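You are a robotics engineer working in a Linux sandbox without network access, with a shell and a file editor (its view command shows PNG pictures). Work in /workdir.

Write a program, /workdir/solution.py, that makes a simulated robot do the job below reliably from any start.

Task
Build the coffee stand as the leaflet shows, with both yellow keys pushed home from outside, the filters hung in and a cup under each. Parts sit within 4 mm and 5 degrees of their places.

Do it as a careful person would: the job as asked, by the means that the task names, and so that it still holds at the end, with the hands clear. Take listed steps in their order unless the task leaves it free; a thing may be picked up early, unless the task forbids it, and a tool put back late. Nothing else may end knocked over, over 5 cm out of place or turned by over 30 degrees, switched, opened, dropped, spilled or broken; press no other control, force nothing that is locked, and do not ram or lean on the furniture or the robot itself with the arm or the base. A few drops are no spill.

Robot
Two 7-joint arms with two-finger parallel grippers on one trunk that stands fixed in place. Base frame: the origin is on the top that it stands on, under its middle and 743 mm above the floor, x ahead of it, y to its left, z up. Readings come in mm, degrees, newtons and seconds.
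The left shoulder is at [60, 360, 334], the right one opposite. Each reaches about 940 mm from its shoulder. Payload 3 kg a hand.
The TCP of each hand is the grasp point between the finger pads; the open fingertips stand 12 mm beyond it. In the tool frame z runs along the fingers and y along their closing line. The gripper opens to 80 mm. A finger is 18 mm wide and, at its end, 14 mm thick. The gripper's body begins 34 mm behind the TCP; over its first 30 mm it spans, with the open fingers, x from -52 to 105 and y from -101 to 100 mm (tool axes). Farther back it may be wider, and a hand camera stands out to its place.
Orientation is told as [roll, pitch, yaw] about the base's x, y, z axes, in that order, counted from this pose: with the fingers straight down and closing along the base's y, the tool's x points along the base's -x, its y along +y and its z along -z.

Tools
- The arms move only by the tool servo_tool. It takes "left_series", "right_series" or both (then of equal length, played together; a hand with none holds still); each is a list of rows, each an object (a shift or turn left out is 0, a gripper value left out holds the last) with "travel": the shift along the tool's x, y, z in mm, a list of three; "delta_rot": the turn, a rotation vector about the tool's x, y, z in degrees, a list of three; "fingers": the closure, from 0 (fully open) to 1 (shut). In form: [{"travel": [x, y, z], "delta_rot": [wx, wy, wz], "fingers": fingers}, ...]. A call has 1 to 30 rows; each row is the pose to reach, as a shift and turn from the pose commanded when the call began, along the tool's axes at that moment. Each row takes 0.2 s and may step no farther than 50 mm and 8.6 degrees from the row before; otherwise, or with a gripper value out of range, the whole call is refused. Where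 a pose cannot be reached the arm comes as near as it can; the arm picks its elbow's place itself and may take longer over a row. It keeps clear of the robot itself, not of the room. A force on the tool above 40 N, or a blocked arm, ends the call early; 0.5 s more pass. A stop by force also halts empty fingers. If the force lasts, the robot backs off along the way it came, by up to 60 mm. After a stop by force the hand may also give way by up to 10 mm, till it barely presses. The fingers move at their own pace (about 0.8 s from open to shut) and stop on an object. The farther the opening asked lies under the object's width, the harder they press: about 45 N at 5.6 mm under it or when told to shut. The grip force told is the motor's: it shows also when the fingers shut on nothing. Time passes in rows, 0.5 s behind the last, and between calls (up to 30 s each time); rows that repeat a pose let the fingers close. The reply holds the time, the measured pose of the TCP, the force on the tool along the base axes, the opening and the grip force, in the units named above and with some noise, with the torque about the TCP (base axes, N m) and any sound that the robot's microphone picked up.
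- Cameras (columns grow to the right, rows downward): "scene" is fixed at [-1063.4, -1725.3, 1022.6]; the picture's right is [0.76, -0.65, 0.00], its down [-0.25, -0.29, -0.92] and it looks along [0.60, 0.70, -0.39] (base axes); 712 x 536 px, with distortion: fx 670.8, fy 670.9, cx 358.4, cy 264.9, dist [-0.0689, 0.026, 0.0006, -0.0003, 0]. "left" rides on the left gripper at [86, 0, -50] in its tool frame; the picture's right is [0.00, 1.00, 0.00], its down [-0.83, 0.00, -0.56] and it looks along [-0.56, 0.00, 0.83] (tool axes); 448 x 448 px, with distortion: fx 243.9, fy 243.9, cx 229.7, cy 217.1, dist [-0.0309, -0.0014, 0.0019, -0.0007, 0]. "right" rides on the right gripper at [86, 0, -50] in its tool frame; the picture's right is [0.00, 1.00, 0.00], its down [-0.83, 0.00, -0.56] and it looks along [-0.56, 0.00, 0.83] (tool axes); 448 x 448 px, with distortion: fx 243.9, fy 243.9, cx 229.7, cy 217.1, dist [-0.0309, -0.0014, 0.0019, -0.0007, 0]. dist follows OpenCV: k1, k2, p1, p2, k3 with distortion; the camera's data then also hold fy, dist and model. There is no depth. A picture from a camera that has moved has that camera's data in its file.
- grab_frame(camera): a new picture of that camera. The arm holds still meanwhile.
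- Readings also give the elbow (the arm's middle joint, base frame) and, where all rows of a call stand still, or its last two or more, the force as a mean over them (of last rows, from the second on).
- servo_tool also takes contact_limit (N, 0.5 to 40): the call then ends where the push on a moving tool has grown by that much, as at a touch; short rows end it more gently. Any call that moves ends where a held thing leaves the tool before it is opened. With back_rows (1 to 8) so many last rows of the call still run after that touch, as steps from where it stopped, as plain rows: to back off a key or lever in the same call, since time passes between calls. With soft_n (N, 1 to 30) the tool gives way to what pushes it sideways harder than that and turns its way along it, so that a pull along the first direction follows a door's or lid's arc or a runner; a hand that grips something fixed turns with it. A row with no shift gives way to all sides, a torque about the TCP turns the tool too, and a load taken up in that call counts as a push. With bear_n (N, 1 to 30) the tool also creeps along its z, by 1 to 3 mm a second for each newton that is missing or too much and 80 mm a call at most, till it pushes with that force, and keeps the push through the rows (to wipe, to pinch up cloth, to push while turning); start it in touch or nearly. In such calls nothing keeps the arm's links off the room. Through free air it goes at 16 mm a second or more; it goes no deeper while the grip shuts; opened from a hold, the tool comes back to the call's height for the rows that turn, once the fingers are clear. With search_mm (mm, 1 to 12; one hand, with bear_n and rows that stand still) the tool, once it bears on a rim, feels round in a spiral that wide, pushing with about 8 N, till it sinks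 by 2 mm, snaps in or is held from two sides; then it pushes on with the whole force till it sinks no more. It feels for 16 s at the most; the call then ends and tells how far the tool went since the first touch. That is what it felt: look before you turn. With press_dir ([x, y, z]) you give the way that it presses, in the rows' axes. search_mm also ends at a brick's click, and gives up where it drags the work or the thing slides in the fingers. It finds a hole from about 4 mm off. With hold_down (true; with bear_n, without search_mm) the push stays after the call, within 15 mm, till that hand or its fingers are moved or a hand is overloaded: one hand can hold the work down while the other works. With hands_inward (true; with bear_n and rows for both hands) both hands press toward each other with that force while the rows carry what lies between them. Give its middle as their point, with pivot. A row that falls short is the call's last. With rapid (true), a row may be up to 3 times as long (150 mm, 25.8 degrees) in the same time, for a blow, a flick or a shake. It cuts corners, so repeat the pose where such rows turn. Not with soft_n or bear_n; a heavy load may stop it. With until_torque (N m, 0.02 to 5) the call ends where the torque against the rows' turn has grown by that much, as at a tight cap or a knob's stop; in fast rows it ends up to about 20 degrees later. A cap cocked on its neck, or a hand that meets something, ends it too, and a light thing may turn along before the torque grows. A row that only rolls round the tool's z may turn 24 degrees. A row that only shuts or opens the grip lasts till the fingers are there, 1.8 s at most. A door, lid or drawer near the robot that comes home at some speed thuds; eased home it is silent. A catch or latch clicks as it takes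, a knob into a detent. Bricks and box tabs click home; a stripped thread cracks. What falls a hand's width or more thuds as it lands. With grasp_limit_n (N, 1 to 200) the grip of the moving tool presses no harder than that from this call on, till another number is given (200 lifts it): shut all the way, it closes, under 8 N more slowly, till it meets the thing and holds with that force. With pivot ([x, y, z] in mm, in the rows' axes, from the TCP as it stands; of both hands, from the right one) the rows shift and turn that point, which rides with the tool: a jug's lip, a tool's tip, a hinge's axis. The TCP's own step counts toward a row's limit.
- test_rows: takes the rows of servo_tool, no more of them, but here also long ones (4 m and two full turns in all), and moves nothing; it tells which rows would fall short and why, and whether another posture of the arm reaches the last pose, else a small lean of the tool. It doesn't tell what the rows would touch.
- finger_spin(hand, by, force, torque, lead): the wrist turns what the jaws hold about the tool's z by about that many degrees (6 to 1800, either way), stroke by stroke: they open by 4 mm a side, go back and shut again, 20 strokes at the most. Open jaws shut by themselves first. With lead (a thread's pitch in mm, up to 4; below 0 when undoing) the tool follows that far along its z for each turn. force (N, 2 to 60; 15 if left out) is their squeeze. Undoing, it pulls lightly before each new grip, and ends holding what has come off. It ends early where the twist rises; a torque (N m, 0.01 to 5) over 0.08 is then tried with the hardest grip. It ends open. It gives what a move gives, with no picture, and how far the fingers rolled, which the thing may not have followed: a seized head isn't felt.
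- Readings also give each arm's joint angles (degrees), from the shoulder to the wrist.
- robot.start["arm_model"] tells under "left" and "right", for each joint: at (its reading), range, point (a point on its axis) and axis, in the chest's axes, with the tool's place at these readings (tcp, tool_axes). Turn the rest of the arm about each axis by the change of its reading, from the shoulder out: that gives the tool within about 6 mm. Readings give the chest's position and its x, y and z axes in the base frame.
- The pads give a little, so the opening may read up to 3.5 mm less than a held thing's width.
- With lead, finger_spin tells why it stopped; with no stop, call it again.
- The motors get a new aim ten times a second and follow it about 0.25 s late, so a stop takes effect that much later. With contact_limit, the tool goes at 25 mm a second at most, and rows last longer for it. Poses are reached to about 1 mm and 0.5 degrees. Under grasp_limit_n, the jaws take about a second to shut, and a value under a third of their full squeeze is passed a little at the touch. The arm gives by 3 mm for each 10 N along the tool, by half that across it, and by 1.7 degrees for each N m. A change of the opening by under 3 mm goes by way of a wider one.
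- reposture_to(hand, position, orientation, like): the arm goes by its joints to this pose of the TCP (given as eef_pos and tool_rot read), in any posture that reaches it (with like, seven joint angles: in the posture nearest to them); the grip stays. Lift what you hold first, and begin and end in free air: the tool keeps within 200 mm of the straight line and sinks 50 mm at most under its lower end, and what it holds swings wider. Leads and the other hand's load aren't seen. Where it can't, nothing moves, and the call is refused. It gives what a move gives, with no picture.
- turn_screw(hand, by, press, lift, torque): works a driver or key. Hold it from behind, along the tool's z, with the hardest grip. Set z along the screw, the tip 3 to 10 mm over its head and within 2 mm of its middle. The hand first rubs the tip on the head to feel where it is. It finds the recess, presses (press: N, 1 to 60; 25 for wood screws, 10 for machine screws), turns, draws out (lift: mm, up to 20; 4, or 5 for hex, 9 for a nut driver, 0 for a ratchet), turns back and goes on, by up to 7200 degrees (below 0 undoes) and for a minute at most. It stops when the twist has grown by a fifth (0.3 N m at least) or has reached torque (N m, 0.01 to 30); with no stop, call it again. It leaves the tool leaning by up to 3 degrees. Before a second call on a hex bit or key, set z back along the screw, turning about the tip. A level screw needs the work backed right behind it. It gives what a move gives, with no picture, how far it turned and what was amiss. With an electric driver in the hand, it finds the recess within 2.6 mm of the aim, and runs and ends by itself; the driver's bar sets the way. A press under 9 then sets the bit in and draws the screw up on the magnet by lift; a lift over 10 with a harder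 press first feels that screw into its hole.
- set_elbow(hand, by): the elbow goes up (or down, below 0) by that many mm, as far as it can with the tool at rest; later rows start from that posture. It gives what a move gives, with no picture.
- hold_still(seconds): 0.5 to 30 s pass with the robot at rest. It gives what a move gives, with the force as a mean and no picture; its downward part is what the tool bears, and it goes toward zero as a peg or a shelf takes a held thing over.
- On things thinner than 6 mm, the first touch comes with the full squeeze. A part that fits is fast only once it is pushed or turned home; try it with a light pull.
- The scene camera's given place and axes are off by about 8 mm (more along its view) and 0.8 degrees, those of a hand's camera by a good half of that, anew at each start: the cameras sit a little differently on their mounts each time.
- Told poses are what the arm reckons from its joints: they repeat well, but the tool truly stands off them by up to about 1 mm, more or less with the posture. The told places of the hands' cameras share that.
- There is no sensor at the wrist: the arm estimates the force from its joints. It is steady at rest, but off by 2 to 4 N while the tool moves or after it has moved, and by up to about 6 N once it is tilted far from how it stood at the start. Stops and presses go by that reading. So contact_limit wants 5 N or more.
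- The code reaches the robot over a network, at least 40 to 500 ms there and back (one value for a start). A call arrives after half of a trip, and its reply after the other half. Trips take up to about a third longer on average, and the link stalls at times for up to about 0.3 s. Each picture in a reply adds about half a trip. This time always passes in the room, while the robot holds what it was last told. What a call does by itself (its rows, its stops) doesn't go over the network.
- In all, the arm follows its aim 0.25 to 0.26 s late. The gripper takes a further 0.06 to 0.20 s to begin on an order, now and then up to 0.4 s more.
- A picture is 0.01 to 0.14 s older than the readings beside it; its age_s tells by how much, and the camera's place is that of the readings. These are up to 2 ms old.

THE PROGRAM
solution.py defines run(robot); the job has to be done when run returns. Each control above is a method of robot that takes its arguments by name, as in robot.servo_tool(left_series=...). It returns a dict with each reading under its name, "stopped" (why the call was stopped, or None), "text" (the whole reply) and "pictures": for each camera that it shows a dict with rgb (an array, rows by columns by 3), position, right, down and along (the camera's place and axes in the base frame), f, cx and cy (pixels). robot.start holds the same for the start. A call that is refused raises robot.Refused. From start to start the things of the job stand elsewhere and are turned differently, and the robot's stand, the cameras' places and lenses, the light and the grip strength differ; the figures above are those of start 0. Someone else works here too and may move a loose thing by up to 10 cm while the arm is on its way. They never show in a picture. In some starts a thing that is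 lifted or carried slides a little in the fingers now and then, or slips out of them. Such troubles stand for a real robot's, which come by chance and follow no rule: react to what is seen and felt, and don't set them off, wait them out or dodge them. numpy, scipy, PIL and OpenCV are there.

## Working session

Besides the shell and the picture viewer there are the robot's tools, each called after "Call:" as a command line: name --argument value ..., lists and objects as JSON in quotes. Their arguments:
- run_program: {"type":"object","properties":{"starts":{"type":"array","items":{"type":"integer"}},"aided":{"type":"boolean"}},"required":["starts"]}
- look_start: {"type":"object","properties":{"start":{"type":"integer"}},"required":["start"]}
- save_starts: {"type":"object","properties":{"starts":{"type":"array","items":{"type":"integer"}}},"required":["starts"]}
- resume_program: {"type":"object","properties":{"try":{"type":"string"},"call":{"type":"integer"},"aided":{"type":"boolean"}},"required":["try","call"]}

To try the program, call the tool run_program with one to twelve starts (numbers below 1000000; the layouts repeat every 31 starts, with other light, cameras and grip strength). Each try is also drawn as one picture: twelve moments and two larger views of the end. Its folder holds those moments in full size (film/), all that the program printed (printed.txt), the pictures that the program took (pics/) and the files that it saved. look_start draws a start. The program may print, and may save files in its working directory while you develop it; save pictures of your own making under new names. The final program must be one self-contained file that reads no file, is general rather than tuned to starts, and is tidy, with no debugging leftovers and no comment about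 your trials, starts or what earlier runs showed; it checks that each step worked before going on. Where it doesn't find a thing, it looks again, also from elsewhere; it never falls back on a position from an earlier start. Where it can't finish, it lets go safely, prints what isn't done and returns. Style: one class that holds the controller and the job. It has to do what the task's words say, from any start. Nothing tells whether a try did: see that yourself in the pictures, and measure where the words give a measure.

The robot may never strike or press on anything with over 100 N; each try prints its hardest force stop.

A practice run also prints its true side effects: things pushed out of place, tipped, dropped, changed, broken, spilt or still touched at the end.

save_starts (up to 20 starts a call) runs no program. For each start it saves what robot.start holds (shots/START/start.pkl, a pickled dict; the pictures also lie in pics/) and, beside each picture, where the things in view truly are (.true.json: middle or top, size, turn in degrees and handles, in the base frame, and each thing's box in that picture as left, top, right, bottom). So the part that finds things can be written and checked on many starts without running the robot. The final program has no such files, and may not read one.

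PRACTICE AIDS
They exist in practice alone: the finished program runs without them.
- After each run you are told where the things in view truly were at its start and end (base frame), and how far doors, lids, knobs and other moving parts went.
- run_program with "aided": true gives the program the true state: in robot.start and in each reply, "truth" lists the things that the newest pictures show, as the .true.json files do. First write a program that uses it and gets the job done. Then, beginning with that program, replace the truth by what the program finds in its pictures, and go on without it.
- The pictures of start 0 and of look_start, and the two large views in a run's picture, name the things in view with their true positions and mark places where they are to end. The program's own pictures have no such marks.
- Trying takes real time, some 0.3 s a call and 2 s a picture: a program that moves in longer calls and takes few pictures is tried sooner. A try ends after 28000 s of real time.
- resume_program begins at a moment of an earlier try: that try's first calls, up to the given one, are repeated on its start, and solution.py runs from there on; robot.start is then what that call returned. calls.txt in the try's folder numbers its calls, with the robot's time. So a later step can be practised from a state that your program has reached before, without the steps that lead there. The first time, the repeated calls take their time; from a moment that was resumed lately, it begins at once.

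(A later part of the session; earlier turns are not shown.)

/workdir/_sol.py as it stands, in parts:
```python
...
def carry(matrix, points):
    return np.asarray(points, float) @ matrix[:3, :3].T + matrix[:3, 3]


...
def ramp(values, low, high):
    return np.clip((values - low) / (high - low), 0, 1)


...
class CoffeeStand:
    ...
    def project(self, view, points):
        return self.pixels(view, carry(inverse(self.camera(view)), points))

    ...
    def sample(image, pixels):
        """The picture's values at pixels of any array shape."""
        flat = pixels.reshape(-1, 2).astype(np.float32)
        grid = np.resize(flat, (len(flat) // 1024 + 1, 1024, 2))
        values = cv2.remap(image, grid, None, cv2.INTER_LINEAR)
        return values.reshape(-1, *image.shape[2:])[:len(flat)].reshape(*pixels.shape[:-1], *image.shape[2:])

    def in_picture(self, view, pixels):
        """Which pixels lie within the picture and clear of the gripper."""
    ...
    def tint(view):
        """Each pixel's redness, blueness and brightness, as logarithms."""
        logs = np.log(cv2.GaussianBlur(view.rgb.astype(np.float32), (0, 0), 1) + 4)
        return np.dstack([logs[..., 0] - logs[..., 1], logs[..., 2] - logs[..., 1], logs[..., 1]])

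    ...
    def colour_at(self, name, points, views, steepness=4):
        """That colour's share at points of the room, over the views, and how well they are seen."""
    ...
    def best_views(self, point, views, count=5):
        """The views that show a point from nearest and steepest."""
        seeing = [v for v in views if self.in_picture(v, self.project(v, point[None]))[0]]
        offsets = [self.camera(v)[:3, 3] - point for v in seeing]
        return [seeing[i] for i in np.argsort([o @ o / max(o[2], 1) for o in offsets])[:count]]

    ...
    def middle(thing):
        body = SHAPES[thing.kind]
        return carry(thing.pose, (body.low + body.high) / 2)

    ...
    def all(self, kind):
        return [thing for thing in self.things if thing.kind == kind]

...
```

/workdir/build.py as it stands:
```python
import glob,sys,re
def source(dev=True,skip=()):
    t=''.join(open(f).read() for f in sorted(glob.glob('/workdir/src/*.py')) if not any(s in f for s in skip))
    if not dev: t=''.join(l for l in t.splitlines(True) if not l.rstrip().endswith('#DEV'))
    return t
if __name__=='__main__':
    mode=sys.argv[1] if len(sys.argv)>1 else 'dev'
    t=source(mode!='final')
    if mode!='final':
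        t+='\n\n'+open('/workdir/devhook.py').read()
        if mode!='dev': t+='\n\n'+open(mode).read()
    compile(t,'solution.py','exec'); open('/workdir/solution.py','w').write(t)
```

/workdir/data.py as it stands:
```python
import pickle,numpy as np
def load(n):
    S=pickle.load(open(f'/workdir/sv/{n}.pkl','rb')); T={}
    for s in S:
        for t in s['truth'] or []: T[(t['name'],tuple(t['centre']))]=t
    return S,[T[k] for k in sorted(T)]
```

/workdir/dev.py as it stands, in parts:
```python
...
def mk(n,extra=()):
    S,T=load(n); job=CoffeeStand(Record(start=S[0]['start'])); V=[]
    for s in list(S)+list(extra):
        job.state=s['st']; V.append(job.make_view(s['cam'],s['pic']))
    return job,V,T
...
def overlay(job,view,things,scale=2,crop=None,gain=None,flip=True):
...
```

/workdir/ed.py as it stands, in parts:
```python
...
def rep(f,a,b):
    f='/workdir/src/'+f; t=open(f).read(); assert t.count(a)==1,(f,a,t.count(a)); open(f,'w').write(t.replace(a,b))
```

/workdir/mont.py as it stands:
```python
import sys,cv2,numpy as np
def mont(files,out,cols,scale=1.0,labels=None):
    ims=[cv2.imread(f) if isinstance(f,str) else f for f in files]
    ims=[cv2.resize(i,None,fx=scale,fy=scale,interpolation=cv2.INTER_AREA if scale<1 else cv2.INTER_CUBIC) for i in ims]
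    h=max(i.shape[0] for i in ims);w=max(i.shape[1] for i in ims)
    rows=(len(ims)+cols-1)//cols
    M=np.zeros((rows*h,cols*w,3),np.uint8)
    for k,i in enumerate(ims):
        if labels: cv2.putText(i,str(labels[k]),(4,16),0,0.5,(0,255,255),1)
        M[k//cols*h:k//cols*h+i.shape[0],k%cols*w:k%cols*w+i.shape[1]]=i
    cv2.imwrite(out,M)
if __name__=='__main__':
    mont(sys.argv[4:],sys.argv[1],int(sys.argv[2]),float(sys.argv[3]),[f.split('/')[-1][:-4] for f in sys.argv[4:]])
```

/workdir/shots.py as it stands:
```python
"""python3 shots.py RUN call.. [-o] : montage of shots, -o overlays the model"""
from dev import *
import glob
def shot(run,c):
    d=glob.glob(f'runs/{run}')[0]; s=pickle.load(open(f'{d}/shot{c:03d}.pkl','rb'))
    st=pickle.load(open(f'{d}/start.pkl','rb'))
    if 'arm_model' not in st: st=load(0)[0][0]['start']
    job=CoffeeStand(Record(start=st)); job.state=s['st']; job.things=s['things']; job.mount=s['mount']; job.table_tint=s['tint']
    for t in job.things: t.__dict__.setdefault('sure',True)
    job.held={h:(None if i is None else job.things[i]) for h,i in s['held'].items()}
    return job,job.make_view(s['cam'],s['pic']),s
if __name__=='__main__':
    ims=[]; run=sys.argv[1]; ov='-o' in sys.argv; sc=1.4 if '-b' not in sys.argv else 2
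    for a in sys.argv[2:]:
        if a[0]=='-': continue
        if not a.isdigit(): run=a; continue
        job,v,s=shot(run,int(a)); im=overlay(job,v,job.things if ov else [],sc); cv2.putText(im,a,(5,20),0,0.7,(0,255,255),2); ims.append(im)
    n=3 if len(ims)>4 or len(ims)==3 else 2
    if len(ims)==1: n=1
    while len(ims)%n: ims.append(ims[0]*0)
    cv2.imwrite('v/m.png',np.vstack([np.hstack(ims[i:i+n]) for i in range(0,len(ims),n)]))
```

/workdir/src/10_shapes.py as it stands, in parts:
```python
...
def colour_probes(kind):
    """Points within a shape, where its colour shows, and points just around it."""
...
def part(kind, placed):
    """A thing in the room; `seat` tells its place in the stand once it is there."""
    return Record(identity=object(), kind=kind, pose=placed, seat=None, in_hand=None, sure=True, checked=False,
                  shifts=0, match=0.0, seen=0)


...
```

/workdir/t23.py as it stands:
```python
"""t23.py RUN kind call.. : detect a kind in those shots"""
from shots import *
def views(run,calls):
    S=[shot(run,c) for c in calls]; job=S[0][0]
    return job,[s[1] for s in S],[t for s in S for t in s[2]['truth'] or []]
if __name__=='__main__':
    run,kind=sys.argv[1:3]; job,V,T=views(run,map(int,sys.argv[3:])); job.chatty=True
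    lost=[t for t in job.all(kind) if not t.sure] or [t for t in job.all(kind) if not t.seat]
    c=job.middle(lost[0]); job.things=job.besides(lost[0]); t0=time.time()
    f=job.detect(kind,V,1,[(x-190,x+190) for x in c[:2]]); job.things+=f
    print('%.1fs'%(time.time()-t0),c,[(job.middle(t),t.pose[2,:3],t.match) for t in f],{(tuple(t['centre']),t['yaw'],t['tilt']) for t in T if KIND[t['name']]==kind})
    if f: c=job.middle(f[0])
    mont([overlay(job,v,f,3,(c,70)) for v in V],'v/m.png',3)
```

```bash
cd /workdir && sed -n 18,92p src/40_find.py; sed -i 's/for x in c\[:2\]\]); job.things+=f/for x in c[:2]],fallen=True); job.things+=f/' t23.py; python3 build.py dev; python3 t23.py 015_start17 cup 199 202 204 | tail -3;  python3 t23.py 015_start12 key 534 538 541 | tail -3
```

```text
        """How much each pixel has the named colour, from 0 to 1."""
        if view.colours is None:
            red, blue, light = np.moveaxis(self.tint(view) - self.table_tint[view.hand], 2, 0)
            glare = ramp(view.rgb[..., :2].min(2).astype(np.float32), 215, 245)
            yellow = ramp(-blue + 0.25 * glare, 0.35, 0.5) * ramp(red + 0.15 * glare, -0.1, -0.02)
            wood = ramp(red + 0.6 * blue, 0.06, 0.16)
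            view.colours = dict(
                wood=wood, paint=ramp(red, 0.6, 0.9), yellow=yellow * ramp(light, -0.6, -0.3) * (1 - wood),
                tan=ramp(red - blue, 0.14, 0.26) * (1 - wood) * (1 - yellow),
                white=ramp(blue - red, 0.06, 0.14) * ramp(light, -0.8, -0.4) * ramp(red, -0.3, -0.2),
                green=ramp(-red, 0.18, 0.3) * ramp(-blue, -0.15, -0.05),
                plain=ramp(-np.hypot(red, blue), -0.18, -0.12))
        return view.colours[name]

    def colour_at(self, name, points, views, steepness=4):
        """That colour's share at points of the room, over the views, and how well they are seen."""
        total, weight = np.zeros(len(points)), np.zeros(len(points))
        for view in views:
            spots = self.project(view, points)
            seen = np.flatnonzero(self.in_picture(view, spots))
            steep = unit(self.camera(view)[:3, 3] - points[seen])[:, 2] ** steepness + 0.02
            total[seen] += steep * self.sample(self.colour(view, name), spots[seen])
            weight[seen] += steep
        return total / np.maximum(weight, 1e-6), weight

    def flat_guesses(self, kind, views, area, level=0.0):
        """Poses in an area at which a level thing's outline best matches its colour from above."""
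        looks, body, cell = LOOKS[kind], SHAPES[kind], 3.0
        middle = (body.low + body.high) / 2 * [1, 1, 0]
        radius = int(np.linalg.norm(body.high[:2] - middle[:2]) / cell) + 7
        xs, ys = (np.arange(low - radius * cell, high + radius * cell, cell) for low, high in area)
        share, _ = self.colour_at(looks.colour, lattice(xs, ys, [level + looks.top]), views)
        chart = share.reshape(len(xs), len(ys)).astype(np.float32)
        if looks.colour == 'white':     # the robot is white too
            chart[xs < 135] = 0
        steps = np.arange(-radius, radius + 1) * cell
        depth = shape_distance(body, lattice(steps, steps, [looks.top - 1 - looks.rest]) + middle)
        inside, outside = (depth < 0) & (depth > -looks.band), (depth > 3) & (depth < 3 + looks.band)
        pattern = (inside / inside.sum() - outside / outside.sum()).reshape(len(steps), -1).astype(np.float32)
        scores = np.array([cv2.matchTemplate(chart, cv2.warpAffine(
            pattern, cv2.getRotationMatrix2D((radius, radius), float(yaw), 1), pattern.shape), cv2.TM_CCORR)
            for yaw in looks.yaws])
        best, apart = scores.max(0), max(10, int(min(body.high[:2] - middle[:2]) / cell))
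        for _ in range(12):
            i, j = np.unravel_index(np.argmax(best), best.shape)
            if best[i, j] < 0.12:
                break
            yield (shift(xs[i + radius], ys[j + radius], level + looks.rest)
                   @ turn('z', looks.yaws[np.argmax(scores[:, i, j])]) @ pose(-middle))
            best[max(i - apart, 0):i + apart + 1, max(j - apart, 0):j + apart + 1] = 0

    def spots(self, name, views, area):
        """Places over an area at which several views show a small patch of the named colour."""
        patches, rays = [], []
        for view in views:
            mask = (self.colour(view, name) > 0.5).astype(np.uint8)
            _, labels, stats, centres = cv2.connectedComponentsWithStats(mask)
            small = (stats[:, 4] >= 12) & (stats[:, 4] < 5000) & self.in_picture(view, np.nan_to_num(centres))
            for i in np.flatnonzero(small):
                left, top, width, height, size = stats[i]
                small[i] = mask[max(top - 12, 0):top + height + 12, max(left - 12, 0):left + width + 12].sum() < 2 * size
            patch = small[labels].astype(np.float32)
            patches.append(0.6 * cv2.GaussianBlur(patch, (0, 0), 1.5) + 0.8 * cv2.GaussianBlur(patch, (0, 0), 5))
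            if small.any():
                rays += [(self.camera(view)[:3, 3], ray) for ray in self.rays(view, centres[small]) if ray[2] < -0.3]
        if not rays:
            return []
        heights = np.arange(2, 250, 2.0)
        points = np.vstack([eye + np.outer((heights - eye[2]) / ray[2], ray) for eye, ray in rays])
        support, doubt = np.zeros(len(points)), np.zeros(len(points))
        for view, patch in zip(views, patches):
            pixels = self.project(view, points)
            seen, value = self.in_picture(view, pixels), self.sample(patch, pixels)
            support, doubt = support + seen * value, doubt + seen * (1 - value)
        within = np.all([(points[:, i] > low) & (points[:, i] < high) for i, (low, high) in enumerate(area)], axis=0)
    cup [(array([ 620., -290.,   29.]), array([-0., -0.,  1.]), 43, 0.25, 326), (array([ 606., -305.,   29.]), array([ 0., -0.,  1.]), -131, 0.24, 365), (array([ 602., -297.,   23.]), array([-0.5, -0.8, -0. ]), 171, 0.47, 326), (array([ 621., -286.,   23.]), array([-0.5, -0.8,  0. ]), 79, 0.34, 240), (array([ 617., -302.,   23.]), array([-0.5,  0.8,  0. ]), -101, 0.33, 264), (array([ 619., -302.,   23.]), array([-0.5, -0.8,  0. ]), -9, 0.64, 217)]
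    cup [(array([ 559., -445.,   23.]), array([-0.5, -0.8,  0. ]), 92, 0.12, 299), (array([ 560., -448.,   23.]), array([-0.5,  0.8,  0. ]), 92, 0.1, 307), (array([ 561., -467.,   23.]), array([-0.5, -0.8,  0. ]), -88, 0.1, 307), (array([ 561., -443.,   23.]), array([-0.5, -0.8, -0. ]), -89, 0.09, 305), (array([ 566., -445.,   29.]), array([-0.,  0.,  1.]), -47, 0.08, 469), (array([ 560., -462.,   23.]), array([-0.5,  0.8, -0. ]), -91, 0.11, 297)]
6.3s [ 577.04 -371.79   29.  ] [(array([ 619.07, -301.54,   22.83]), array([-0.54, -0.84,  0.  ]), np.float64(0.6370137313316608))] {((621.0, -299.0, 21.0), -9.0, 88), ((551.0, 444.0, 29.0), 62.0, 0)}
    key [(array([726., 131., 111.]), array([-0.,  0.,  1.]), 137, 0.48, 29), (array([746., 122., 111.]), array([ 0., -0.,  1.]), 157, 0.54, 24), (array([741., 139.,  93.]), array([-0.2,  0.3, -0.9]), -38, 0.39, 21), (array([736., 126., 100.]), array([ 0.9, -0.3, -0.4]), -177, 0.47, 41), (array([743., 140.,  27.]), array([ 1., -0.,  0.]), -152, 0.32, 40), (array([729., 139.,  98.]), array([ 0.8, -0.2, -0.5]), -140, 0.44, 45)]
0.5s [549.2  307.93  20.7 ] [] {((354.0, -225.0, 225.0), -89.0, 0), ((256.0, 356.0, 8.0), -23.0, 90)}
```

```bash
cd /workdir && cat all5.sh pr.sh t5.py dev.py
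```

```text
export OMP_NUM_THREADS=1 OPENBLAS_NUM_THREADS=1; (python3 t5.py $(seq 0 15) > v/o1.txt & sleep 2; python3 t5.py $(seq 16 30) > v/o2.txt; wait); cat v/o1.txt v/o2.txt | awk 'NF>2'
# bash pr.sh script n1 n2 ... : two processes
export OMP_NUM_THREADS=1 OPENBLAS_NUM_THREADS=1; s=$1; shift; a=(); b=(); i=0; for x in "$@"; do if (( i++ % 2 )); then b+=($x); else a+=($x); fi; done
(python3 $s ${a[@]} > v/o1.txt 2>&1 & sleep 2; python3 $s ${b[@]} > v/o2.txt 2>&1; wait); cat v/o1.txt v/o2.txt | sort -n -s
from dev import *
ns=[int(a) for a in sys.argv[1:]] or range(31)
for n in ns:
    job,V,T=mk(n); job.chatty=len(ns)==1; t0=time.time(); job.calibrate(V)
    for kind in LOOKS:
        job.things += job.detect(kind, V, job.missing(kind)) if job.missing(kind) else []
    print(n,'%.0fs'%(time.time()-t0),compare(job,T),'keys',[round(float(k.match),2) for k in job.all('key')],flush=True)
if len(ns)==1: mont([overlay(job,V[i],job.things,1.4) for i in (0,1,3,5,6,7)],'v/a.png',3)
import build,pickle,time,sys
open('/workdir/_sol.py','w').write(build.source())
import _sol
from _sol import *
from data import load
from mont import mont
np.set_printoptions(precision=2,suppress=True,linewidth=200)
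KIND={'cloth filter':'filter','coffee stand base':'base','enamel cup':'cup','filter board':'board','filter drying rack':'rack','leaflet':'leaflet','painted upright':'upright','tenon key':'key'}
def mk(n,extra=()):
    S,T=load(n); job=CoffeeStand(Record(start=S[0]['start'])); V=[]
    for s in list(S)+list(extra):
        job.state=s['st']; V.append(job.make_view(s['cam'],s['pic']))
    return job,V,T
def true_thing(t):
    k=KIND[t['name']]; P=pose([*t['centre'][:2],0])@turn('z',t['yaw'])
    if k=='rack': P=P@turn('z',90)
    if k=='key': P=P@turn('z',180)@shift(-7)
    if k=='cup': P=P@shift(-11.5)
    if k=='upright': P=P@shift(-114,0,7)
    if k=='leaflet': P=P@turn('z',90)@shift(-78)
    return part(k,P)
def overlay(job,view,things,scale=2,crop=None,gain=None,flip=True):
    im=view.rgb[...,::-1].astype(float); im=np.clip(im*(gain or 110/np.median(im)),0,255).astype(np.uint8)
    x0=y0=0
    if crop is not None:
        c=job.project(view,np.array([crop[0]],float))[0]; r=crop[1]; x0,y0=int(c[0]-r),int(c[1]-r)
        im=cv2.warpAffine(im,np.float32([[1,0,-x0],[0,1,-y0]]),(2*r,2*r))
    im=cv2.resize(im,None,fx=scale,fy=scale,interpolation=cv2.INTER_CUBIC)
    for t in things:
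        if t.kind not in LOOKS: continue
        p,d=job.visible_edges(t,view,[o for o in job.things if o is not t])
        if len(p):
            for u in (job.project(view,carry(t.pose,p))-[x0,y0]+.5)*scale-.5:
                cv2.circle(im,(int(u[0]*16),int(u[1]*16)),14,(255,0,255) if t.kind!='upright' else (255,255,0),-1,cv2.LINE_AA,4)
    return np.ascontiguousarray(im[::-1,::-1]) if flip else im
def calib(job,V,T):
    for h in HANDS: job.find_pads(h,[v for v in V if v.hand==h][:6])
    th=[true_thing(t) for t in T]; job.things+=[t for t in th if t.kind not in('filter','upright')]
    bb=[t for t in th if t.kind in('base','board')]
    job.fit(bb,V,reaches=(6,5,4,3,2,2,2),calibrate=True); return th,bb
def dm(job,h):
    D=inverse(MOUNT)@job.mount[h]; return np.r_[D[:3,3],np.degrees(Rotation.from_matrix(D[:3,:3]).as_rotvec())]
def true_c(t):
    return np.array(t['centre'])
def my_c(job,t):
    c={'filter':(32,0,-35),'leaflet':(96,0,133),'cup':(11.5,0,29)}.get(t.kind)
    return job.middle(t) if c is None else carry(t.pose,c)
def compare(job,T,full=False):
    out=[]
    for t in T:
        k=KIND[t['name']]; c=[x for x in job.things if x.kind==k]
        if not c: out.append(k+':MISSING'); continue
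        b=min(c,key=lambda x:np.linalg.norm(my_c(job,x)-t['centre'])); e=np.linalg.norm(my_c(job,b)-t['centre'])
        dy=heading(b.pose)-t['yaw']+{'key':180,'rack':90,'leaflet':-90}.get(k,0); m=180 if k in('base','board','rack') else 360
        dy=(dy+m/2)%m-m/2
        if k=='upright': dy=0 if abs(heading(b.pose))<70 else 180
        if k=='filter': dy=np.degrees(np.arccos(b.pose[2,2]))-t['tilt']
        bad=e>5 or abs(dy)>5
        if bad or full: out.append('%s%s %.1f/%.0f/%.2f'%('!!' if bad else '',k[:2],e,dy,b.match))
    return ' '.join(out)
def world(n):
    job,V,T=mk(n); th,job.mount,job.table_tint=pickle.load(open(f'sv/w{n}.pkl','rb'))
    job.things=[t for t in th if t.kind!='filter']+pickle.load(open('sv/filters.pkl','rb'))[n]
    job.things=[part(t.kind,t.pose) for t in job.things]+[part('beyond',np.eye(4))]
    for u in job.all('upright'):
        if abs(heading(u.pose))>90: u.pose=u.pose@shift(228)@turn('z',180)
        t=min([t for t in T if KIND[t['name']]=='upright'],key=lambda t:np.linalg.norm(job.middle(u)-t['centre'])); u.pose=moved(u.pose,t['centre']-job.middle(u))
    return job,V,T
def desc(p):
    if p is None: return 'NONE'
    a=p.thing.pose@p.grasp.pose; b=p.goal.pose@p.grasp.pose
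    return '%s%.1f x%d t%d/%d'%(p.hand[0],p.cost,p.grasp.pose[0,3],np.degrees(np.arccos(min(1,-a[2,2]))),np.degrees(np.arccos(min(1,-b[2,2]))))
```

```bash
cd /workdir && time bash all5.sh
```

```text
0 18s upright:MISSING upright:MISSING keys [0.76, 0.74]
1 13s !!fi 244.5/1/0.78 keys [0.78, 0.77]
2 12s  keys [0.8, 0.77]
3 14s !!up 620.4/0/0.85 keys [0.8, 0.8]
4 22s upright:MISSING upright:MISSING keys [0.84, 0.76]
5 21s !!up 603.1/0/0.75 keys [0.73, 0.71]
6 16s !!up 587.7/0/0.78 keys [0.78, 0.73]
7 24s !!up 22.6/180/0.42 keys [0.77, 0.74]
8 18s !!fi 438.6/15/0.75 !!up 621.5/0/0.73 keys [0.78, 0.71]
9 14s !!up 23.3/180/0.56 !!up 651.7/180/0.56 keys [0.78, 0.77]
10 18s upright:MISSING upright:MISSING keys [0.82, 0.73]
11 19s !!fi 173.4/-0/0.85 !!up 601.4/0/0.81 keys [0.8, 0.72]
12 18s !!up 40.7/180/0.44 !!up 613.7/180/0.44 keys [0.77, 0.73]
13 15s !!up 628.5/0/0.68 keys [0.78, 0.76]
14 22s !!fi 346.3/1/0.67 !!up 604.8/0/0.90 keys [0.83, 0.78]
15 19s !!up 42.5/0/0.42 keys [0.82, 0.72]
16 16s !!fi 271.5/52/0.73 upright:MISSING upright:MISSING keys [0.79, 0.69]
17 16s !!le 5.9/0/0.85 !!up 581.1/0/0.84 keys [0.82, 0.81]
18 23s !!le 6.4/0/0.72 upright:MISSING upright:MISSING keys [0.79, 0.74]
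19 19s !!up 647.5/0/0.71 keys [0.84, 0.84]
20 22s !!fi 230.9/9/0.79 !!up 573.5/0/0.84 keys [0.76, 0.73]
21 16s filter:MISSING filter:MISSING keys [0.77, 0.76]
22 24s !!up 626.7/0/0.71 keys [0.77, 0.75]
23 17s !!up 610.4/0/0.77 keys [0.8, 0.73]
24 22s !!up 23.6/180/0.57 !!up 594.8/180/0.57 keys [0.79, 0.76]
25 14s !!up 592.3/0/0.85 keys [0.79, 0.76]
26 17s !!fi 104.4/1/0.81 !!ra 5.9/-1/0.54 keys [0.79, 0.76]
27 19s upright:MISSING upright:MISSING keys [0.85, 0.83]
28 22s !!fi 351.4/1/0.78 !!up 681.4/180/0.45 !!up 53.2/180/0.45 keys [0.83, 0.79]
29 20s !!up 24.4/180/0.52 keys [0.81, 0.73]
30 11s !!ra 7.3/-0/0.50 keys [0.77, 0.76]
real	4m43.223s
user	8m51.452s
sys	0m0.913s
```

```bash
cd /workdir && (python3 t5.py 0 2>&1 | cut -c1-330 | tail -30)
```

```text
    cup [(array([348., -50.,  29.]), array([-0.,  0.,  1.]), 168, 0.64, 486), (array([348., -50.,  29.]), array([-0.,  0.,  1.]), 168, 0.64, 486)]
    cup [(array([553., -90.,  29.]), array([ 0., -0.,  1.]), -1, 0.31, 295), (array([551., -84.,  29.]), array([-0.,  0.,  1.]), 37, 0.33, 294)]
    cup [(array([176., 230.,  29.]), array([0., 0., 1.]), 81, 0.32, 352), (array([165., 224.,  29.]), array([0., 0., 1.]), 97, 0.28, 357)]
    cup [(array([559.,   4.,  29.]), array([ 0., -0.,  1.]), -19, 0.38, 290)]
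    cup []
    cup []
    cup [(array([181., 190.,  29.]), array([0., 0., 1.]), -31, 0.18, 408), (array([178., 191.,  29.]), array([-0.,  0.,  1.]), -11, 0.17, 414)]
    cup []
    cup [(array([154., 387.,  29.]), array([-0.,  0.,  1.]), 152, 0.16, 150), (array([165., 387.,  29.]), array([-0., -0.,  1.]), 161, 0.13, 152)]
    cup [(array([558.,  50.,  29.]), array([ 0., -0.,  1.]), -99, 0.37, 213)]
    cup [(array([132., 362.,  29.]), array([-0., -0.,  1.]), -58, 0.19, 130)]
    upright [(array([209., 259.,   7.]), array([ 0., -0.,  1.]), 7, 0.94, 469), (array([209., 259.,   7.]), array([-0.,  0.,  1.]), -173, 0.76, 455)]
    upright [(array([185., 256.,   7.]), array([ 0., -0.,  1.]), 7, 0.71, 413), (array([185., 257.,   7.]), array([-0.,  0.,  1.]), -173, 0.71, 408)]
    upright [(array([248., 264.,   7.]), array([ 0., -0.,  1.]), 7, 0.59, 474), (array([255., 265.,   7.]), array([-0.,  0.,  1.]), -173, 0.61, 468)]
    upright [(array([ 253., -326.,    7.]), array([0., 0., 1.]), 8, 0.63, 663), (array([ 253., -326.,    7.]), array([ 0., -0.,  1.]), -172, 0.47, 651)]
    upright [(array([ 275., -314.,    7.]), array([ 0., -0.,  1.]), 8, 0.37, 650), (array([ 291., -312.,    7.]), array([0., 0., 1.]), -171, 0.37, 654)]
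    upright [(array([ 333., -316.,    7.]), array([ 0., -0.,  1.]), 7, 0.37, 678), (array([ 333., -315.,    7.]), array([-0.,  0.,  1.]), -173, 0.4, 671)]
    upright [(array([281., 268.,   7.]), array([ 0., -0.,  1.]), 7, 0.48, 486), (array([281., 268.,   7.]), array([-0.,  0.,  1.]), -173, 0.5, 485)]
    upright [(array([392., 174.,   7.]), array([0., 0., 1.]), 179, 0.36, 634), (array([390., 174.,   7.]), array([-0., -0.,  1.]), -1, 0.38, 630)]
    upright [(array([293., 177.,   7.]), array([-0., -0.,  1.]), -1, 0.36, 651), (array([293., 177.,   7.]), array([0., 0., 1.]), 179, 0.39, 638)]
    upright [(array([145., 251.,   7.]), array([-0., -0.,  1.]), 7, 0.67, 370), (array([161., 253.,   7.]), array([-0.,  0.,  1.]), -173, 0.71, 380)]
    upright [(array([255., 128.,   7.]), array([ 0., -0.,  1.]), 179, 0.44, 652), (array([255., 128.,   7.]), array([0., 0., 1.]), -1, 0.43, 649)]
    upright [(array([411., 125.,   7.]), array([0., 0., 1.]), -1, 0.43, 652), (array([391., 125.,   7.]), array([-0., -0.,  1.]), 179, 0.43, 631)]
    filter [(array([ 400., -531.,   18.]), array([-0.4,  0.9,  0.3]), 35, 0.81, 499), (array([ 400., -531.,   18.]), array([-0.4,  0.9,  0.3]), 35, 0.81, 517), (array([ 400., -532.,   18.]), array([-0.4,  0.9,  0.3]), 35, 0.81, 512)]
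    filter [(array([ 190., -346.,   74.]), array([0.9, 0.3, 0.1]), -154, 0.76, 557), (array([ 190., -346.,   74.]), array([0.9, 0.3, 0.1]), -154, 0.74, 556), (array([ 190., -346.,   74.]), array([0.9, 0.3, 0.1]), -154, 0.75, 557)]
    key [(array([ 477., -213.,   11.]), array([-0.,  0.,  1.]), 7, 0.74, 208), (array([ 478., -213.,   11.]), array([ 0., -0., -1.]), 7, 0.63, 206), (array([ 480., -218.,    8.]), array([-0.,  1.,  0.]), 3, 0.5, 202), (array([ 462., -215.,   27.]), array([1., 0., 0.]), 152, 0.49, 179), (array([ 478., -207.,    8.]), array([-0., 
    key [(array([440., 262.,  11.]), array([0., 0., 1.]), 17, 0.75, 185), (array([440., 268.,   8.]), array([-0., -1.,  0.]), 22, 0.55, 177), (array([425., 258.,  27.]), array([ 1.,  0., -0.]), 56, 0.54, 141), (array([443., 257.,   8.]), array([-0.,  1.,  0.]), 14, 0.54, 179), (array([440., 263.,  11.]), array([ 0.,  0., -1.]), 
    key [(array([440., 262.,  11.]), array([0., 0., 1.]), 17, 0.76, 184), (array([440., 263.,  11.]), array([ 0.,  0., -1.]), 17, 0.65, 180), (array([443., 258.,   8.]), array([-0.,  1.,  0.]), 13, 0.55, 180), (array([440., 268.,   8.]), array([-0., -1.,  0.]), 22, 0.55, 176), (array([421., 277.,   8.]), array([-0., -1., -0.]), 
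    key [(array([ 477., -213.,   11.]), array([-0.,  0.,  1.]), 7, 0.74, 207), (array([ 478., -212.,   11.]), array([-0., -0., -1.]), 7, 0.65, 207), (array([ 480., -217.,    8.]), array([-0.,  1.,  0.]), 3, 0.5, 202), (array([ 478., -207.,    8.]), array([-0., -1.,  0.]), 10, 0.49, 200), (array([ 467., -232.,    8.]), array([0.,
0 19s upright:MISSING upright:MISSING keys [0.76, 0.74]
```

```bash
cd /workdir && cat > t25.py <<'E'
from dev import *
ims=[]
for n in range(31):
    job,V,T=mk(n)
    th,job.mount,job.table_tint,job.top=pickle.load(open(f'sv/full{n}.pkl','rb'))
    job.things=[part(t.kind,t.pose) for t in th]
    out=[]
    for u in job.all('upright'):
        pts=carry(u.pose,colour_probes('upright')[0]); near=job.best_views(job.middle(u),V)
        v=near[0]; tt=job.sample(job.tint(v)-job.table_tint[v.hand],job.project(v,pts))
        out.append((np.median(tt,0), round(float(job.colour_at('paint',pts,near,0)[0].mean()),2)))
        if n<6: ims.append(overlay(job,v,[],1,(job.middle(u),110)))
    print(n,out)
mont(ims,'v/m.png',6)
E
python3 t25.py
```

```text
0 [(array([ 0.6 , -0.13, -0.06], dtype=float32), 0.13), (array([ 0.42, -0.05, -0.08], dtype=float32), 0.15)]
1 [(array([ 0.62, -0.16, -0.21], dtype=float32), 0.2), (array([ 0.51, -0.05, -0.03], dtype=float32), 0.24)]
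2 [(array([ 0.76, -0.15, -0.35], dtype=float32), 0.29), (array([ 0.64, -0.17, -0.25], dtype=float32), 0.24)]
3 [(array([ 0.49, -0.11, -0.03], dtype=float32), 0.14), (array([ 0.65, -0.12, -0.17], dtype=float32), 0.31)]
4 [(array([ 0.58, -0.13, -0.13], dtype=float32), 0.19), (array([ 0.52, -0.07, -0.25], dtype=float32), 0.17)]
5 [(array([ 0.56, -0.1 , -0.02], dtype=float32), 0.09), (array([ 0.58, -0.16, -0.23], dtype=float32), 0.22)]
6 [(array([ 0.61, -0.12, -0.06], dtype=float32), 0.11), (array([ 0.6 , -0.15, -0.22], dtype=float32), 0.26)]
7 [(array([ 0.58, -0.09, -0.23], dtype=float32), 0.19), (array([ 0.57, -0.16, -0.4 ], dtype=float32), 0.16)]
8 [(array([ 0.63, -0.16, -0.23], dtype=float32), 0.15), (array([ 0.59, -0.12, -0.27], dtype=float32), 0.27)]
9 [(array([ 0.57, -0.11, -0.12], dtype=float32), 0.06), (array([ 0.57, -0.1 , -0.28], dtype=float32), 0.18)]
10 [(array([ 0.59, -0.12, -0.03], dtype=float32), 0.1), (array([ 0.55, -0.17, -0.04], dtype=float32), 0.17)]
11 [(array([ 0.6 , -0.1 , -0.06], dtype=float32), 0.18), (array([ 0.63, -0.15, -0.2 ], dtype=float32), 0.25)]
12 [(array([ 0.58, -0.11, -0.11], dtype=float32), 0.06), (array([ 0.57, -0.15, -0.21], dtype=float32), 0.19)]
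13 [(array([ 0.61, -0.13, -0.13], dtype=float32), 0.11), (array([ 0.52, -0.17, -0.17], dtype=float32), 0.21)]
14 [(array([ 0.6 , -0.14, -0.3 ], dtype=float32), 0.24), (array([ 0.54, -0.18, -0.29], dtype=float32), 0.16)]
15 [(array([ 0.72, -0.14, -0.34], dtype=float32), 0.26), (array([ 0.55, -0.16, -0.32], dtype=float32), 0.18)]
16 [(array([ 0.63, -0.15, -0.09], dtype=float32), 0.13), (array([ 0.52, -0.2 , -0.5 ], dtype=float32), 0.12)]
17 [(array([ 0.57, -0.12, -0.04], dtype=float32), 0.07), (array([ 0.6 , -0.15, -0.24], dtype=float32), 0.23)]
18 [(array([ 0.52, -0.06, -0.11], dtype=float32), 0.05), (array([ 0.43, -0.1 , -0.32], dtype=float32), 0.16)]
19 [(array([ 0.61, -0.13, -0.14], dtype=float32), 0.12), (array([ 0.64, -0.13, -0.38], dtype=float32), 0.28)]
20 [(array([ 0.58, -0.08, -0.04], dtype=float32), 0.18), (array([ 0.6 , -0.16, -0.23], dtype=float32), 0.23)]
21 [(array([ 0.62, -0.11, -0.17], dtype=float32), 0.21), (array([ 0.6 , -0.11, -0.25], dtype=float32), 0.3)]
22 [(array([ 0.57, -0.11, -0.03], dtype=float32), 0.17), (array([ 0.61, -0.1 , -0.35], dtype=float32), 0.25)]
23 [(array([ 0.6 , -0.12, -0.11], dtype=float32), 0.09), (array([ 0.57, -0.14, -0.24], dtype=float32), 0.23)]
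24 [(array([ 0.61, -0.11, -0.16], dtype=float32), 0.11), (array([ 0.56, -0.08, -0.07], dtype=float32), 0.18)]
25 [(array([ 0.57, -0.08, -0.09], dtype=float32), 0.07), (array([ 0.6 , -0.11, -0.12], dtype=float32), 0.31)]
26 [(array([ 0.67, -0.17, -0.14], dtype=float32), 0.25), (array([ 0.61, -0.13, -0.18], dtype=float32), 0.28)]
27 [(array([ 0.6 , -0.14, -0.1 ], dtype=float32), 0.1), (array([ 0.57, -0.15, -0.31], dtype=float32), 0.18)]
28 [(array([ 0.54, -0.03, -0.28], dtype=float32), 0.05), (array([ 0.58, -0.14, -0.37], dtype=float32), 0.19)]
29 [(array([ 0.59, -0.11, -0.18], dtype=float32), 0.19), (array([ 0.54, -0.09, -0.13], dtype=float32), 0.2)]
30 [(array([ 0.65, -0.13, -0.27], dtype=float32), 0.21), (array([ 0.52, -0.06, -0.14], dtype=float32), 0.23)]
```

View /workdir/v/m.png

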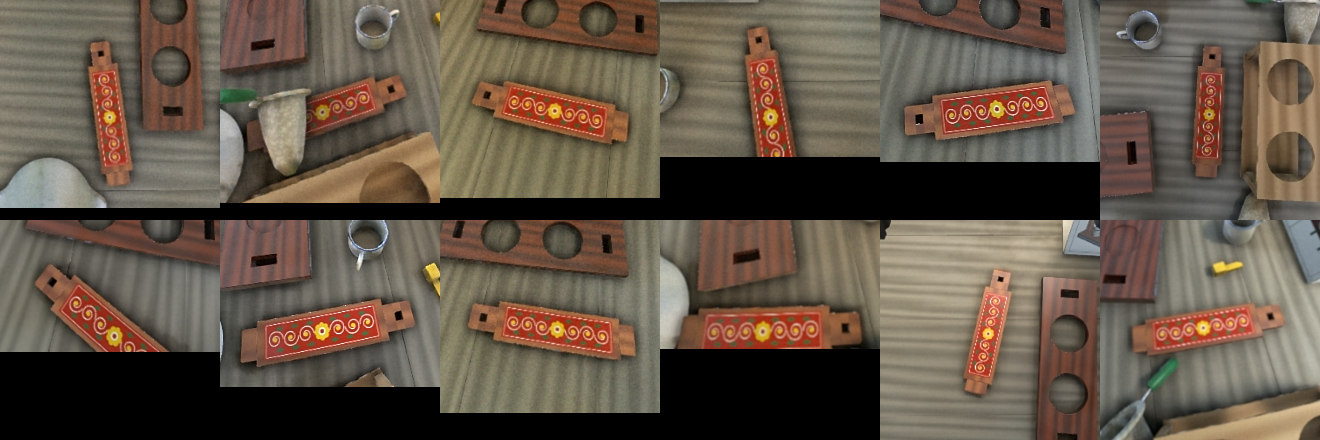

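```bash
cd /workdir && cat > t25.py <<'E'
from dev import *
for n in range(0,31,3):
    job,V,T=mk(n)
    th,job.mount,job.table_tint,job.top=pickle.load(open(f'sv/full{n}.pkl','rb'))
    job.things=[part(t.kind,t.pose) for t in th]
    out=[]
    for u in job.all('upright')+job.all('base')+job.all('board'):
        pts=carry(u.pose,colour_probes(u.kind)[0]); near=job.best_views(job.middle(u),V)
        tt=np.vstack([job.sample(job.tint(v)-job.table_tint[v.hand],job.project(v,pts)[job.in_picture(v,job.project(v,pts))]) for v in near])
        out.append(str(np.percentile(tt[:,0],[25,50,75,95])))
    print(n,*out)
E
python3 t25.py
```

```text
0 [0.38 0.49 0.62 0.85] [0.   0.22 0.61 0.92] [0.23 0.28 0.35 0.44] [0.22 0.26 0.3  0.35]
3 [0.41 0.53 0.64 0.95] [0.53 0.64 0.79 1.06] [0.24 0.28 0.34 0.44] [0.24 0.29 0.35 0.41]
6 [0.41 0.5  0.59 0.87] [0.53 0.62 0.75 0.98] [0.26 0.31 0.38 0.47] [0.22 0.28 0.32 0.37]
9 [0.33 0.45 0.55 0.75] [0.45 0.55 0.66 0.95] [0.26 0.31 0.37 0.44] [0.24 0.27 0.32 0.37]
12 [0.33 0.46 0.56 0.73] [0.44 0.55 0.66 0.9 ] [0.26 0.3  0.36 0.44] [0.22 0.26 0.3  0.35]
15 [0.41 0.59 0.73 1.01] [0.42 0.57 0.66 0.95] [0.26 0.3  0.35 0.42] [0.25 0.3  0.35 0.42]
18 [0.28 0.43 0.49 0.72] [0.12 0.51 0.63 0.95] [0.2  0.27 0.33 0.39] [0.2  0.24 0.29 0.33]
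21 [0.39 0.56 0.69 0.98] [0.53 0.61 0.78 1.03] [0.25 0.29 0.35 0.42] [0.25 0.29 0.35 0.4 ]
24 [0.4  0.5  0.59 0.85] [0.42 0.55 0.67 0.92] [0.27 0.31 0.38 0.45] [0.23 0.28 0.33 0.38]
27 [0.33 0.45 0.56 0.88] [0.3  0.55 0.68 0.92] [0.26 0.31 0.39 0.47] [0.23 0.27 0.32 0.39]
30 [0.43 0.57 0.69 0.95] [0.51 0.59 0.71 0.93] [0.22 0.27 0.31 0.38] [0.23 0.28 0.32 0.39]
```

```bash
cd /workdir && python3 - <<'E'
from ed import *
rep('40_find','paint=ramp(red, 0.6, 0.9)','paint=ramp(red, 0.36, 0.54)')
E
cat ed.py; grep -n "paint=" src/40_find.py; bash pr.sh t5.py 1 8 11 14 16 20 21 26 28 0 4 9
```

```text
def sub(f,a,b,new):
    f='/workdir/src/'+f; t=open(f).read(); i=t.index(a); j=t.index(b,i+1) if b else len(t); open(f,'w').write(t[:i]+new+t[j:])
def rep(f,a,b):
    f='/workdir/src/'+f; t=open(f).read(); assert t.count(a)==1,(f,a,t.count(a)); open(f,'w').write(t.replace(a,b))
25:                wood=wood, paint=ramp(red, 0.6, 0.9), yellow=yellow * ramp(light, -0.6, -0.3) * (1 - wood),
0 20s upright:MISSING upright:MISSING keys [0.76, 0.74]
1 15s !!fi 244.5/1/0.78 keys [0.78, 0.77]
4 22s upright:MISSING upright:MISSING keys [0.84, 0.76]
8 15s !!fi 438.6/15/0.75 !!up 621.5/0/0.73 keys [0.78, 0.71]
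9 13s !!up 23.3/180/0.56 !!up 651.7/180/0.56 keys [0.78, 0.77]
11 18s !!fi 173.4/-0/0.85 !!up 601.4/0/0.81 keys [0.8, 0.72]
14 19s !!fi 346.3/1/0.67 !!up 604.8/0/0.90 keys [0.83, 0.78]
16 17s !!fi 271.5/52/0.73 upright:MISSING upright:MISSING keys [0.79, 0.69]
20 24s !!fi 230.9/9/0.79 !!up 573.5/0/0.84 keys [0.76, 0.73]
21 15s filter:MISSING filter:MISSING keys [0.77, 0.76]
26 15s !!fi 104.4/1/0.81 !!ra 5.9/-1/0.54 keys [0.79, 0.76]
28 19s !!fi 351.4/1/0.78 !!up 681.4/180/0.45 !!up 53.2/180/0.45 keys [0.83, 0.79]Traceback (most recent call last):
  File "<stdin>", line 2, in <module>
  File "/workdir/ed.py", line 4, in rep
    f='/workdir/src/'+f; t=open(f).read(); assert t.count(a)==1,(f,a,t.count(a)); open(f,'w').write(t.replace(a,b))
                           ~~~~^^^
FileNotFoundError: [Errno 2] No such file or directory: '/workdir/src/40_find'
```

```bash
cd /workdir && cat > ed.py <<'E'
def _p(f): return '/workdir/src/'+f+('' if f.endswith('.py') else '.py')
def sub(f,a,b,new):
    f=_p(f); t=open(f).read(); i=t.index(a); j=t.index(b,i+1) if b else len(t); open(f,'w').write(t[:i]+new+t[j:])
def rep(f,a,b):
    f=_p(f); t=open(f).read(); assert t.count(a)==1,(f,a,t.count(a)); open(f,'w').write(t.replace(a,b))
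E
python3 - <<'E'
from ed import *
rep('40_find','paint=ramp(red, 0.6, 0.9)','paint=ramp(red, 0.36, 0.54)')
E
bash pr.sh t5.py 1 8 11 14 16 20 21 26 28 0 4 9; cat data.py mkfull.py
```

```text
0 17s  keys [0.76, 0.74]
1 15s !!fi 244.5/1/0.78 keys [0.78, 0.77]
4 17s  keys [0.84, 0.76]
8 13s !!fi 438.6/15/0.75 keys [0.78, 0.75]
9 9s  keys [0.78, 0.77]
11 13s !!fi 173.4/-0/0.85 keys [0.8, 0.72]
14 14s !!fi 346.3/1/0.67 keys [0.83, 0.78]
16 14s !!fi 271.5/52/0.73 keys [0.79, 0.69]
20 18s !!fi 230.9/9/0.79 keys [0.76, 0.73]
21 15s filter:MISSING filter:MISSING keys [0.77, 0.76]
26 15s !!fi 104.4/1/0.81 !!ra 5.9/-1/0.54 keys [0.79, 0.76]
28 16s !!fi 351.4/1/0.78 keys [0.83, 0.79]
import pickle,numpy as np
def load(n):
    S=pickle.load(open(f'/workdir/sv/{n}.pkl','rb')); T={}
    for s in S:
        for t in s['truth'] or []: T[(t['name'],tuple(t['centre']))]=t
    return S,[T[k] for k in sorted(T)]
from dev import *
for n in range(31):
    job,V,T=world(n); job.chart_table(V); pickle.dump((job.things,job.mount,job.table_tint,job.top),open(f'sv/full{n}.pkl','wb'))
```

```bash
cd /workdir && python3 - <<'E'
from dev import *
for n in (1,8,11,14,16,20,21,26,28):
    S,T=load(n); print(n,len(S),[(t['centre'],t['tilt']) for t in T if 'cloth' in t['name']],[(t['centre'][:2],t['yaw']) for t in T if 'rack' in t['name']])
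E
timeout 500 bash pr.sh dry.py 1 7 12 17
```

```text
1 10 [([46.0, -688.0, 17.0], 72), ([291.0, -680.0, 17.0], 72)] [([189.0, -563.0], -92.0)]
8 10 [([120.0, -515.0, 17.0], 72), ([447.0, -223.0, 27.0], 86)] [([276.0, -415.0], -90.0)]
11 10 [([310.0, -622.0, 19.0], 73), ([483.0, -645.0, 17.0], 72)] [([354.0, -536.0], -94.0)]
14 10 [([445.0, -475.0, 21.0], 72), ([751.0, -313.0, 17.0], 72)] [([586.0, -464.0], -43.0)]
16 10 [([157.0, -494.0, 44.0], 11), ([338.0, -291.0, 31.0], 63)] [([280.0, -442.0], -93.0)]
20 10 [([361.0, -581.0, 17.0], 63), ([425.0, -358.0, 17.0], 72)] [([319.0, -506.0], -89.0)]
21 10 [([86.0, -635.0, 17.0], 72), ([337.0, -687.0, 17.0], 72)] [([253.0, -578.0], -101.0)]
26 10 [([172.0, -516.0, 65.0], 0), ([266.0, -560.0, 65.0], 0)] [([233.0, -509.0], -115.0)]
28 10 [([187.0, -313.0, 56.0], 72), ([468.0, -522.0, 17.0], 72)] [([300.0, -418.0], -97.0)]
1 35s 15 [339. -51.] bo:l0/0 cu:r0/0 ke:r20/20 ke:l0/0 ba:l0/0 U:l24/66 U:r34/56 C:r0/0 C:l30/30 B:l0/0 K:r0/0 K:l0/0 pr pl F:r52/21 fi^r31/72 F:l7/7
7 52s 17 [337. -26.] bo:r0/0 cu:l0/0 ke:l0/0 ba:l0/0 fi:r31/17 U:r34/56 U:l34/56 C:l0/0 C:r30/30 B:r0/0 K:l0/0 K:r0/0 pl pr F:r21/64 ra:r50/50 fi^r22/71 F:r32/32 R:r50/50
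12 41s 18 [349. -95.] cu:r0/0 cu:l0/0 ke:r0/0 ke:l0/0 ba:l0/0 fi:r50/43 up:l34/34 U:l34/56 U:r12/78 C:l0/0 C:r0/0 B:l0/0 K:l0/0 K:r0/0 pr pl fi^r30/72 F:l7/7 fi:r53/53 F:r21/64
17 33s 15 [322.  -9.] cu:r0/0 ke:l45/45 ba:l0/0 U:r34/56 U:l34/56 C:r0/0 C:r30/30 B:r24/24 K:l0/0 ke:l40/40 K:r15/15 pr pl F:r22/22 fi:r53/53 fi^r21/64 F:l7/7
```

```bash
cd /workdir && python3 build.py dev
```

```text
(no output)
```

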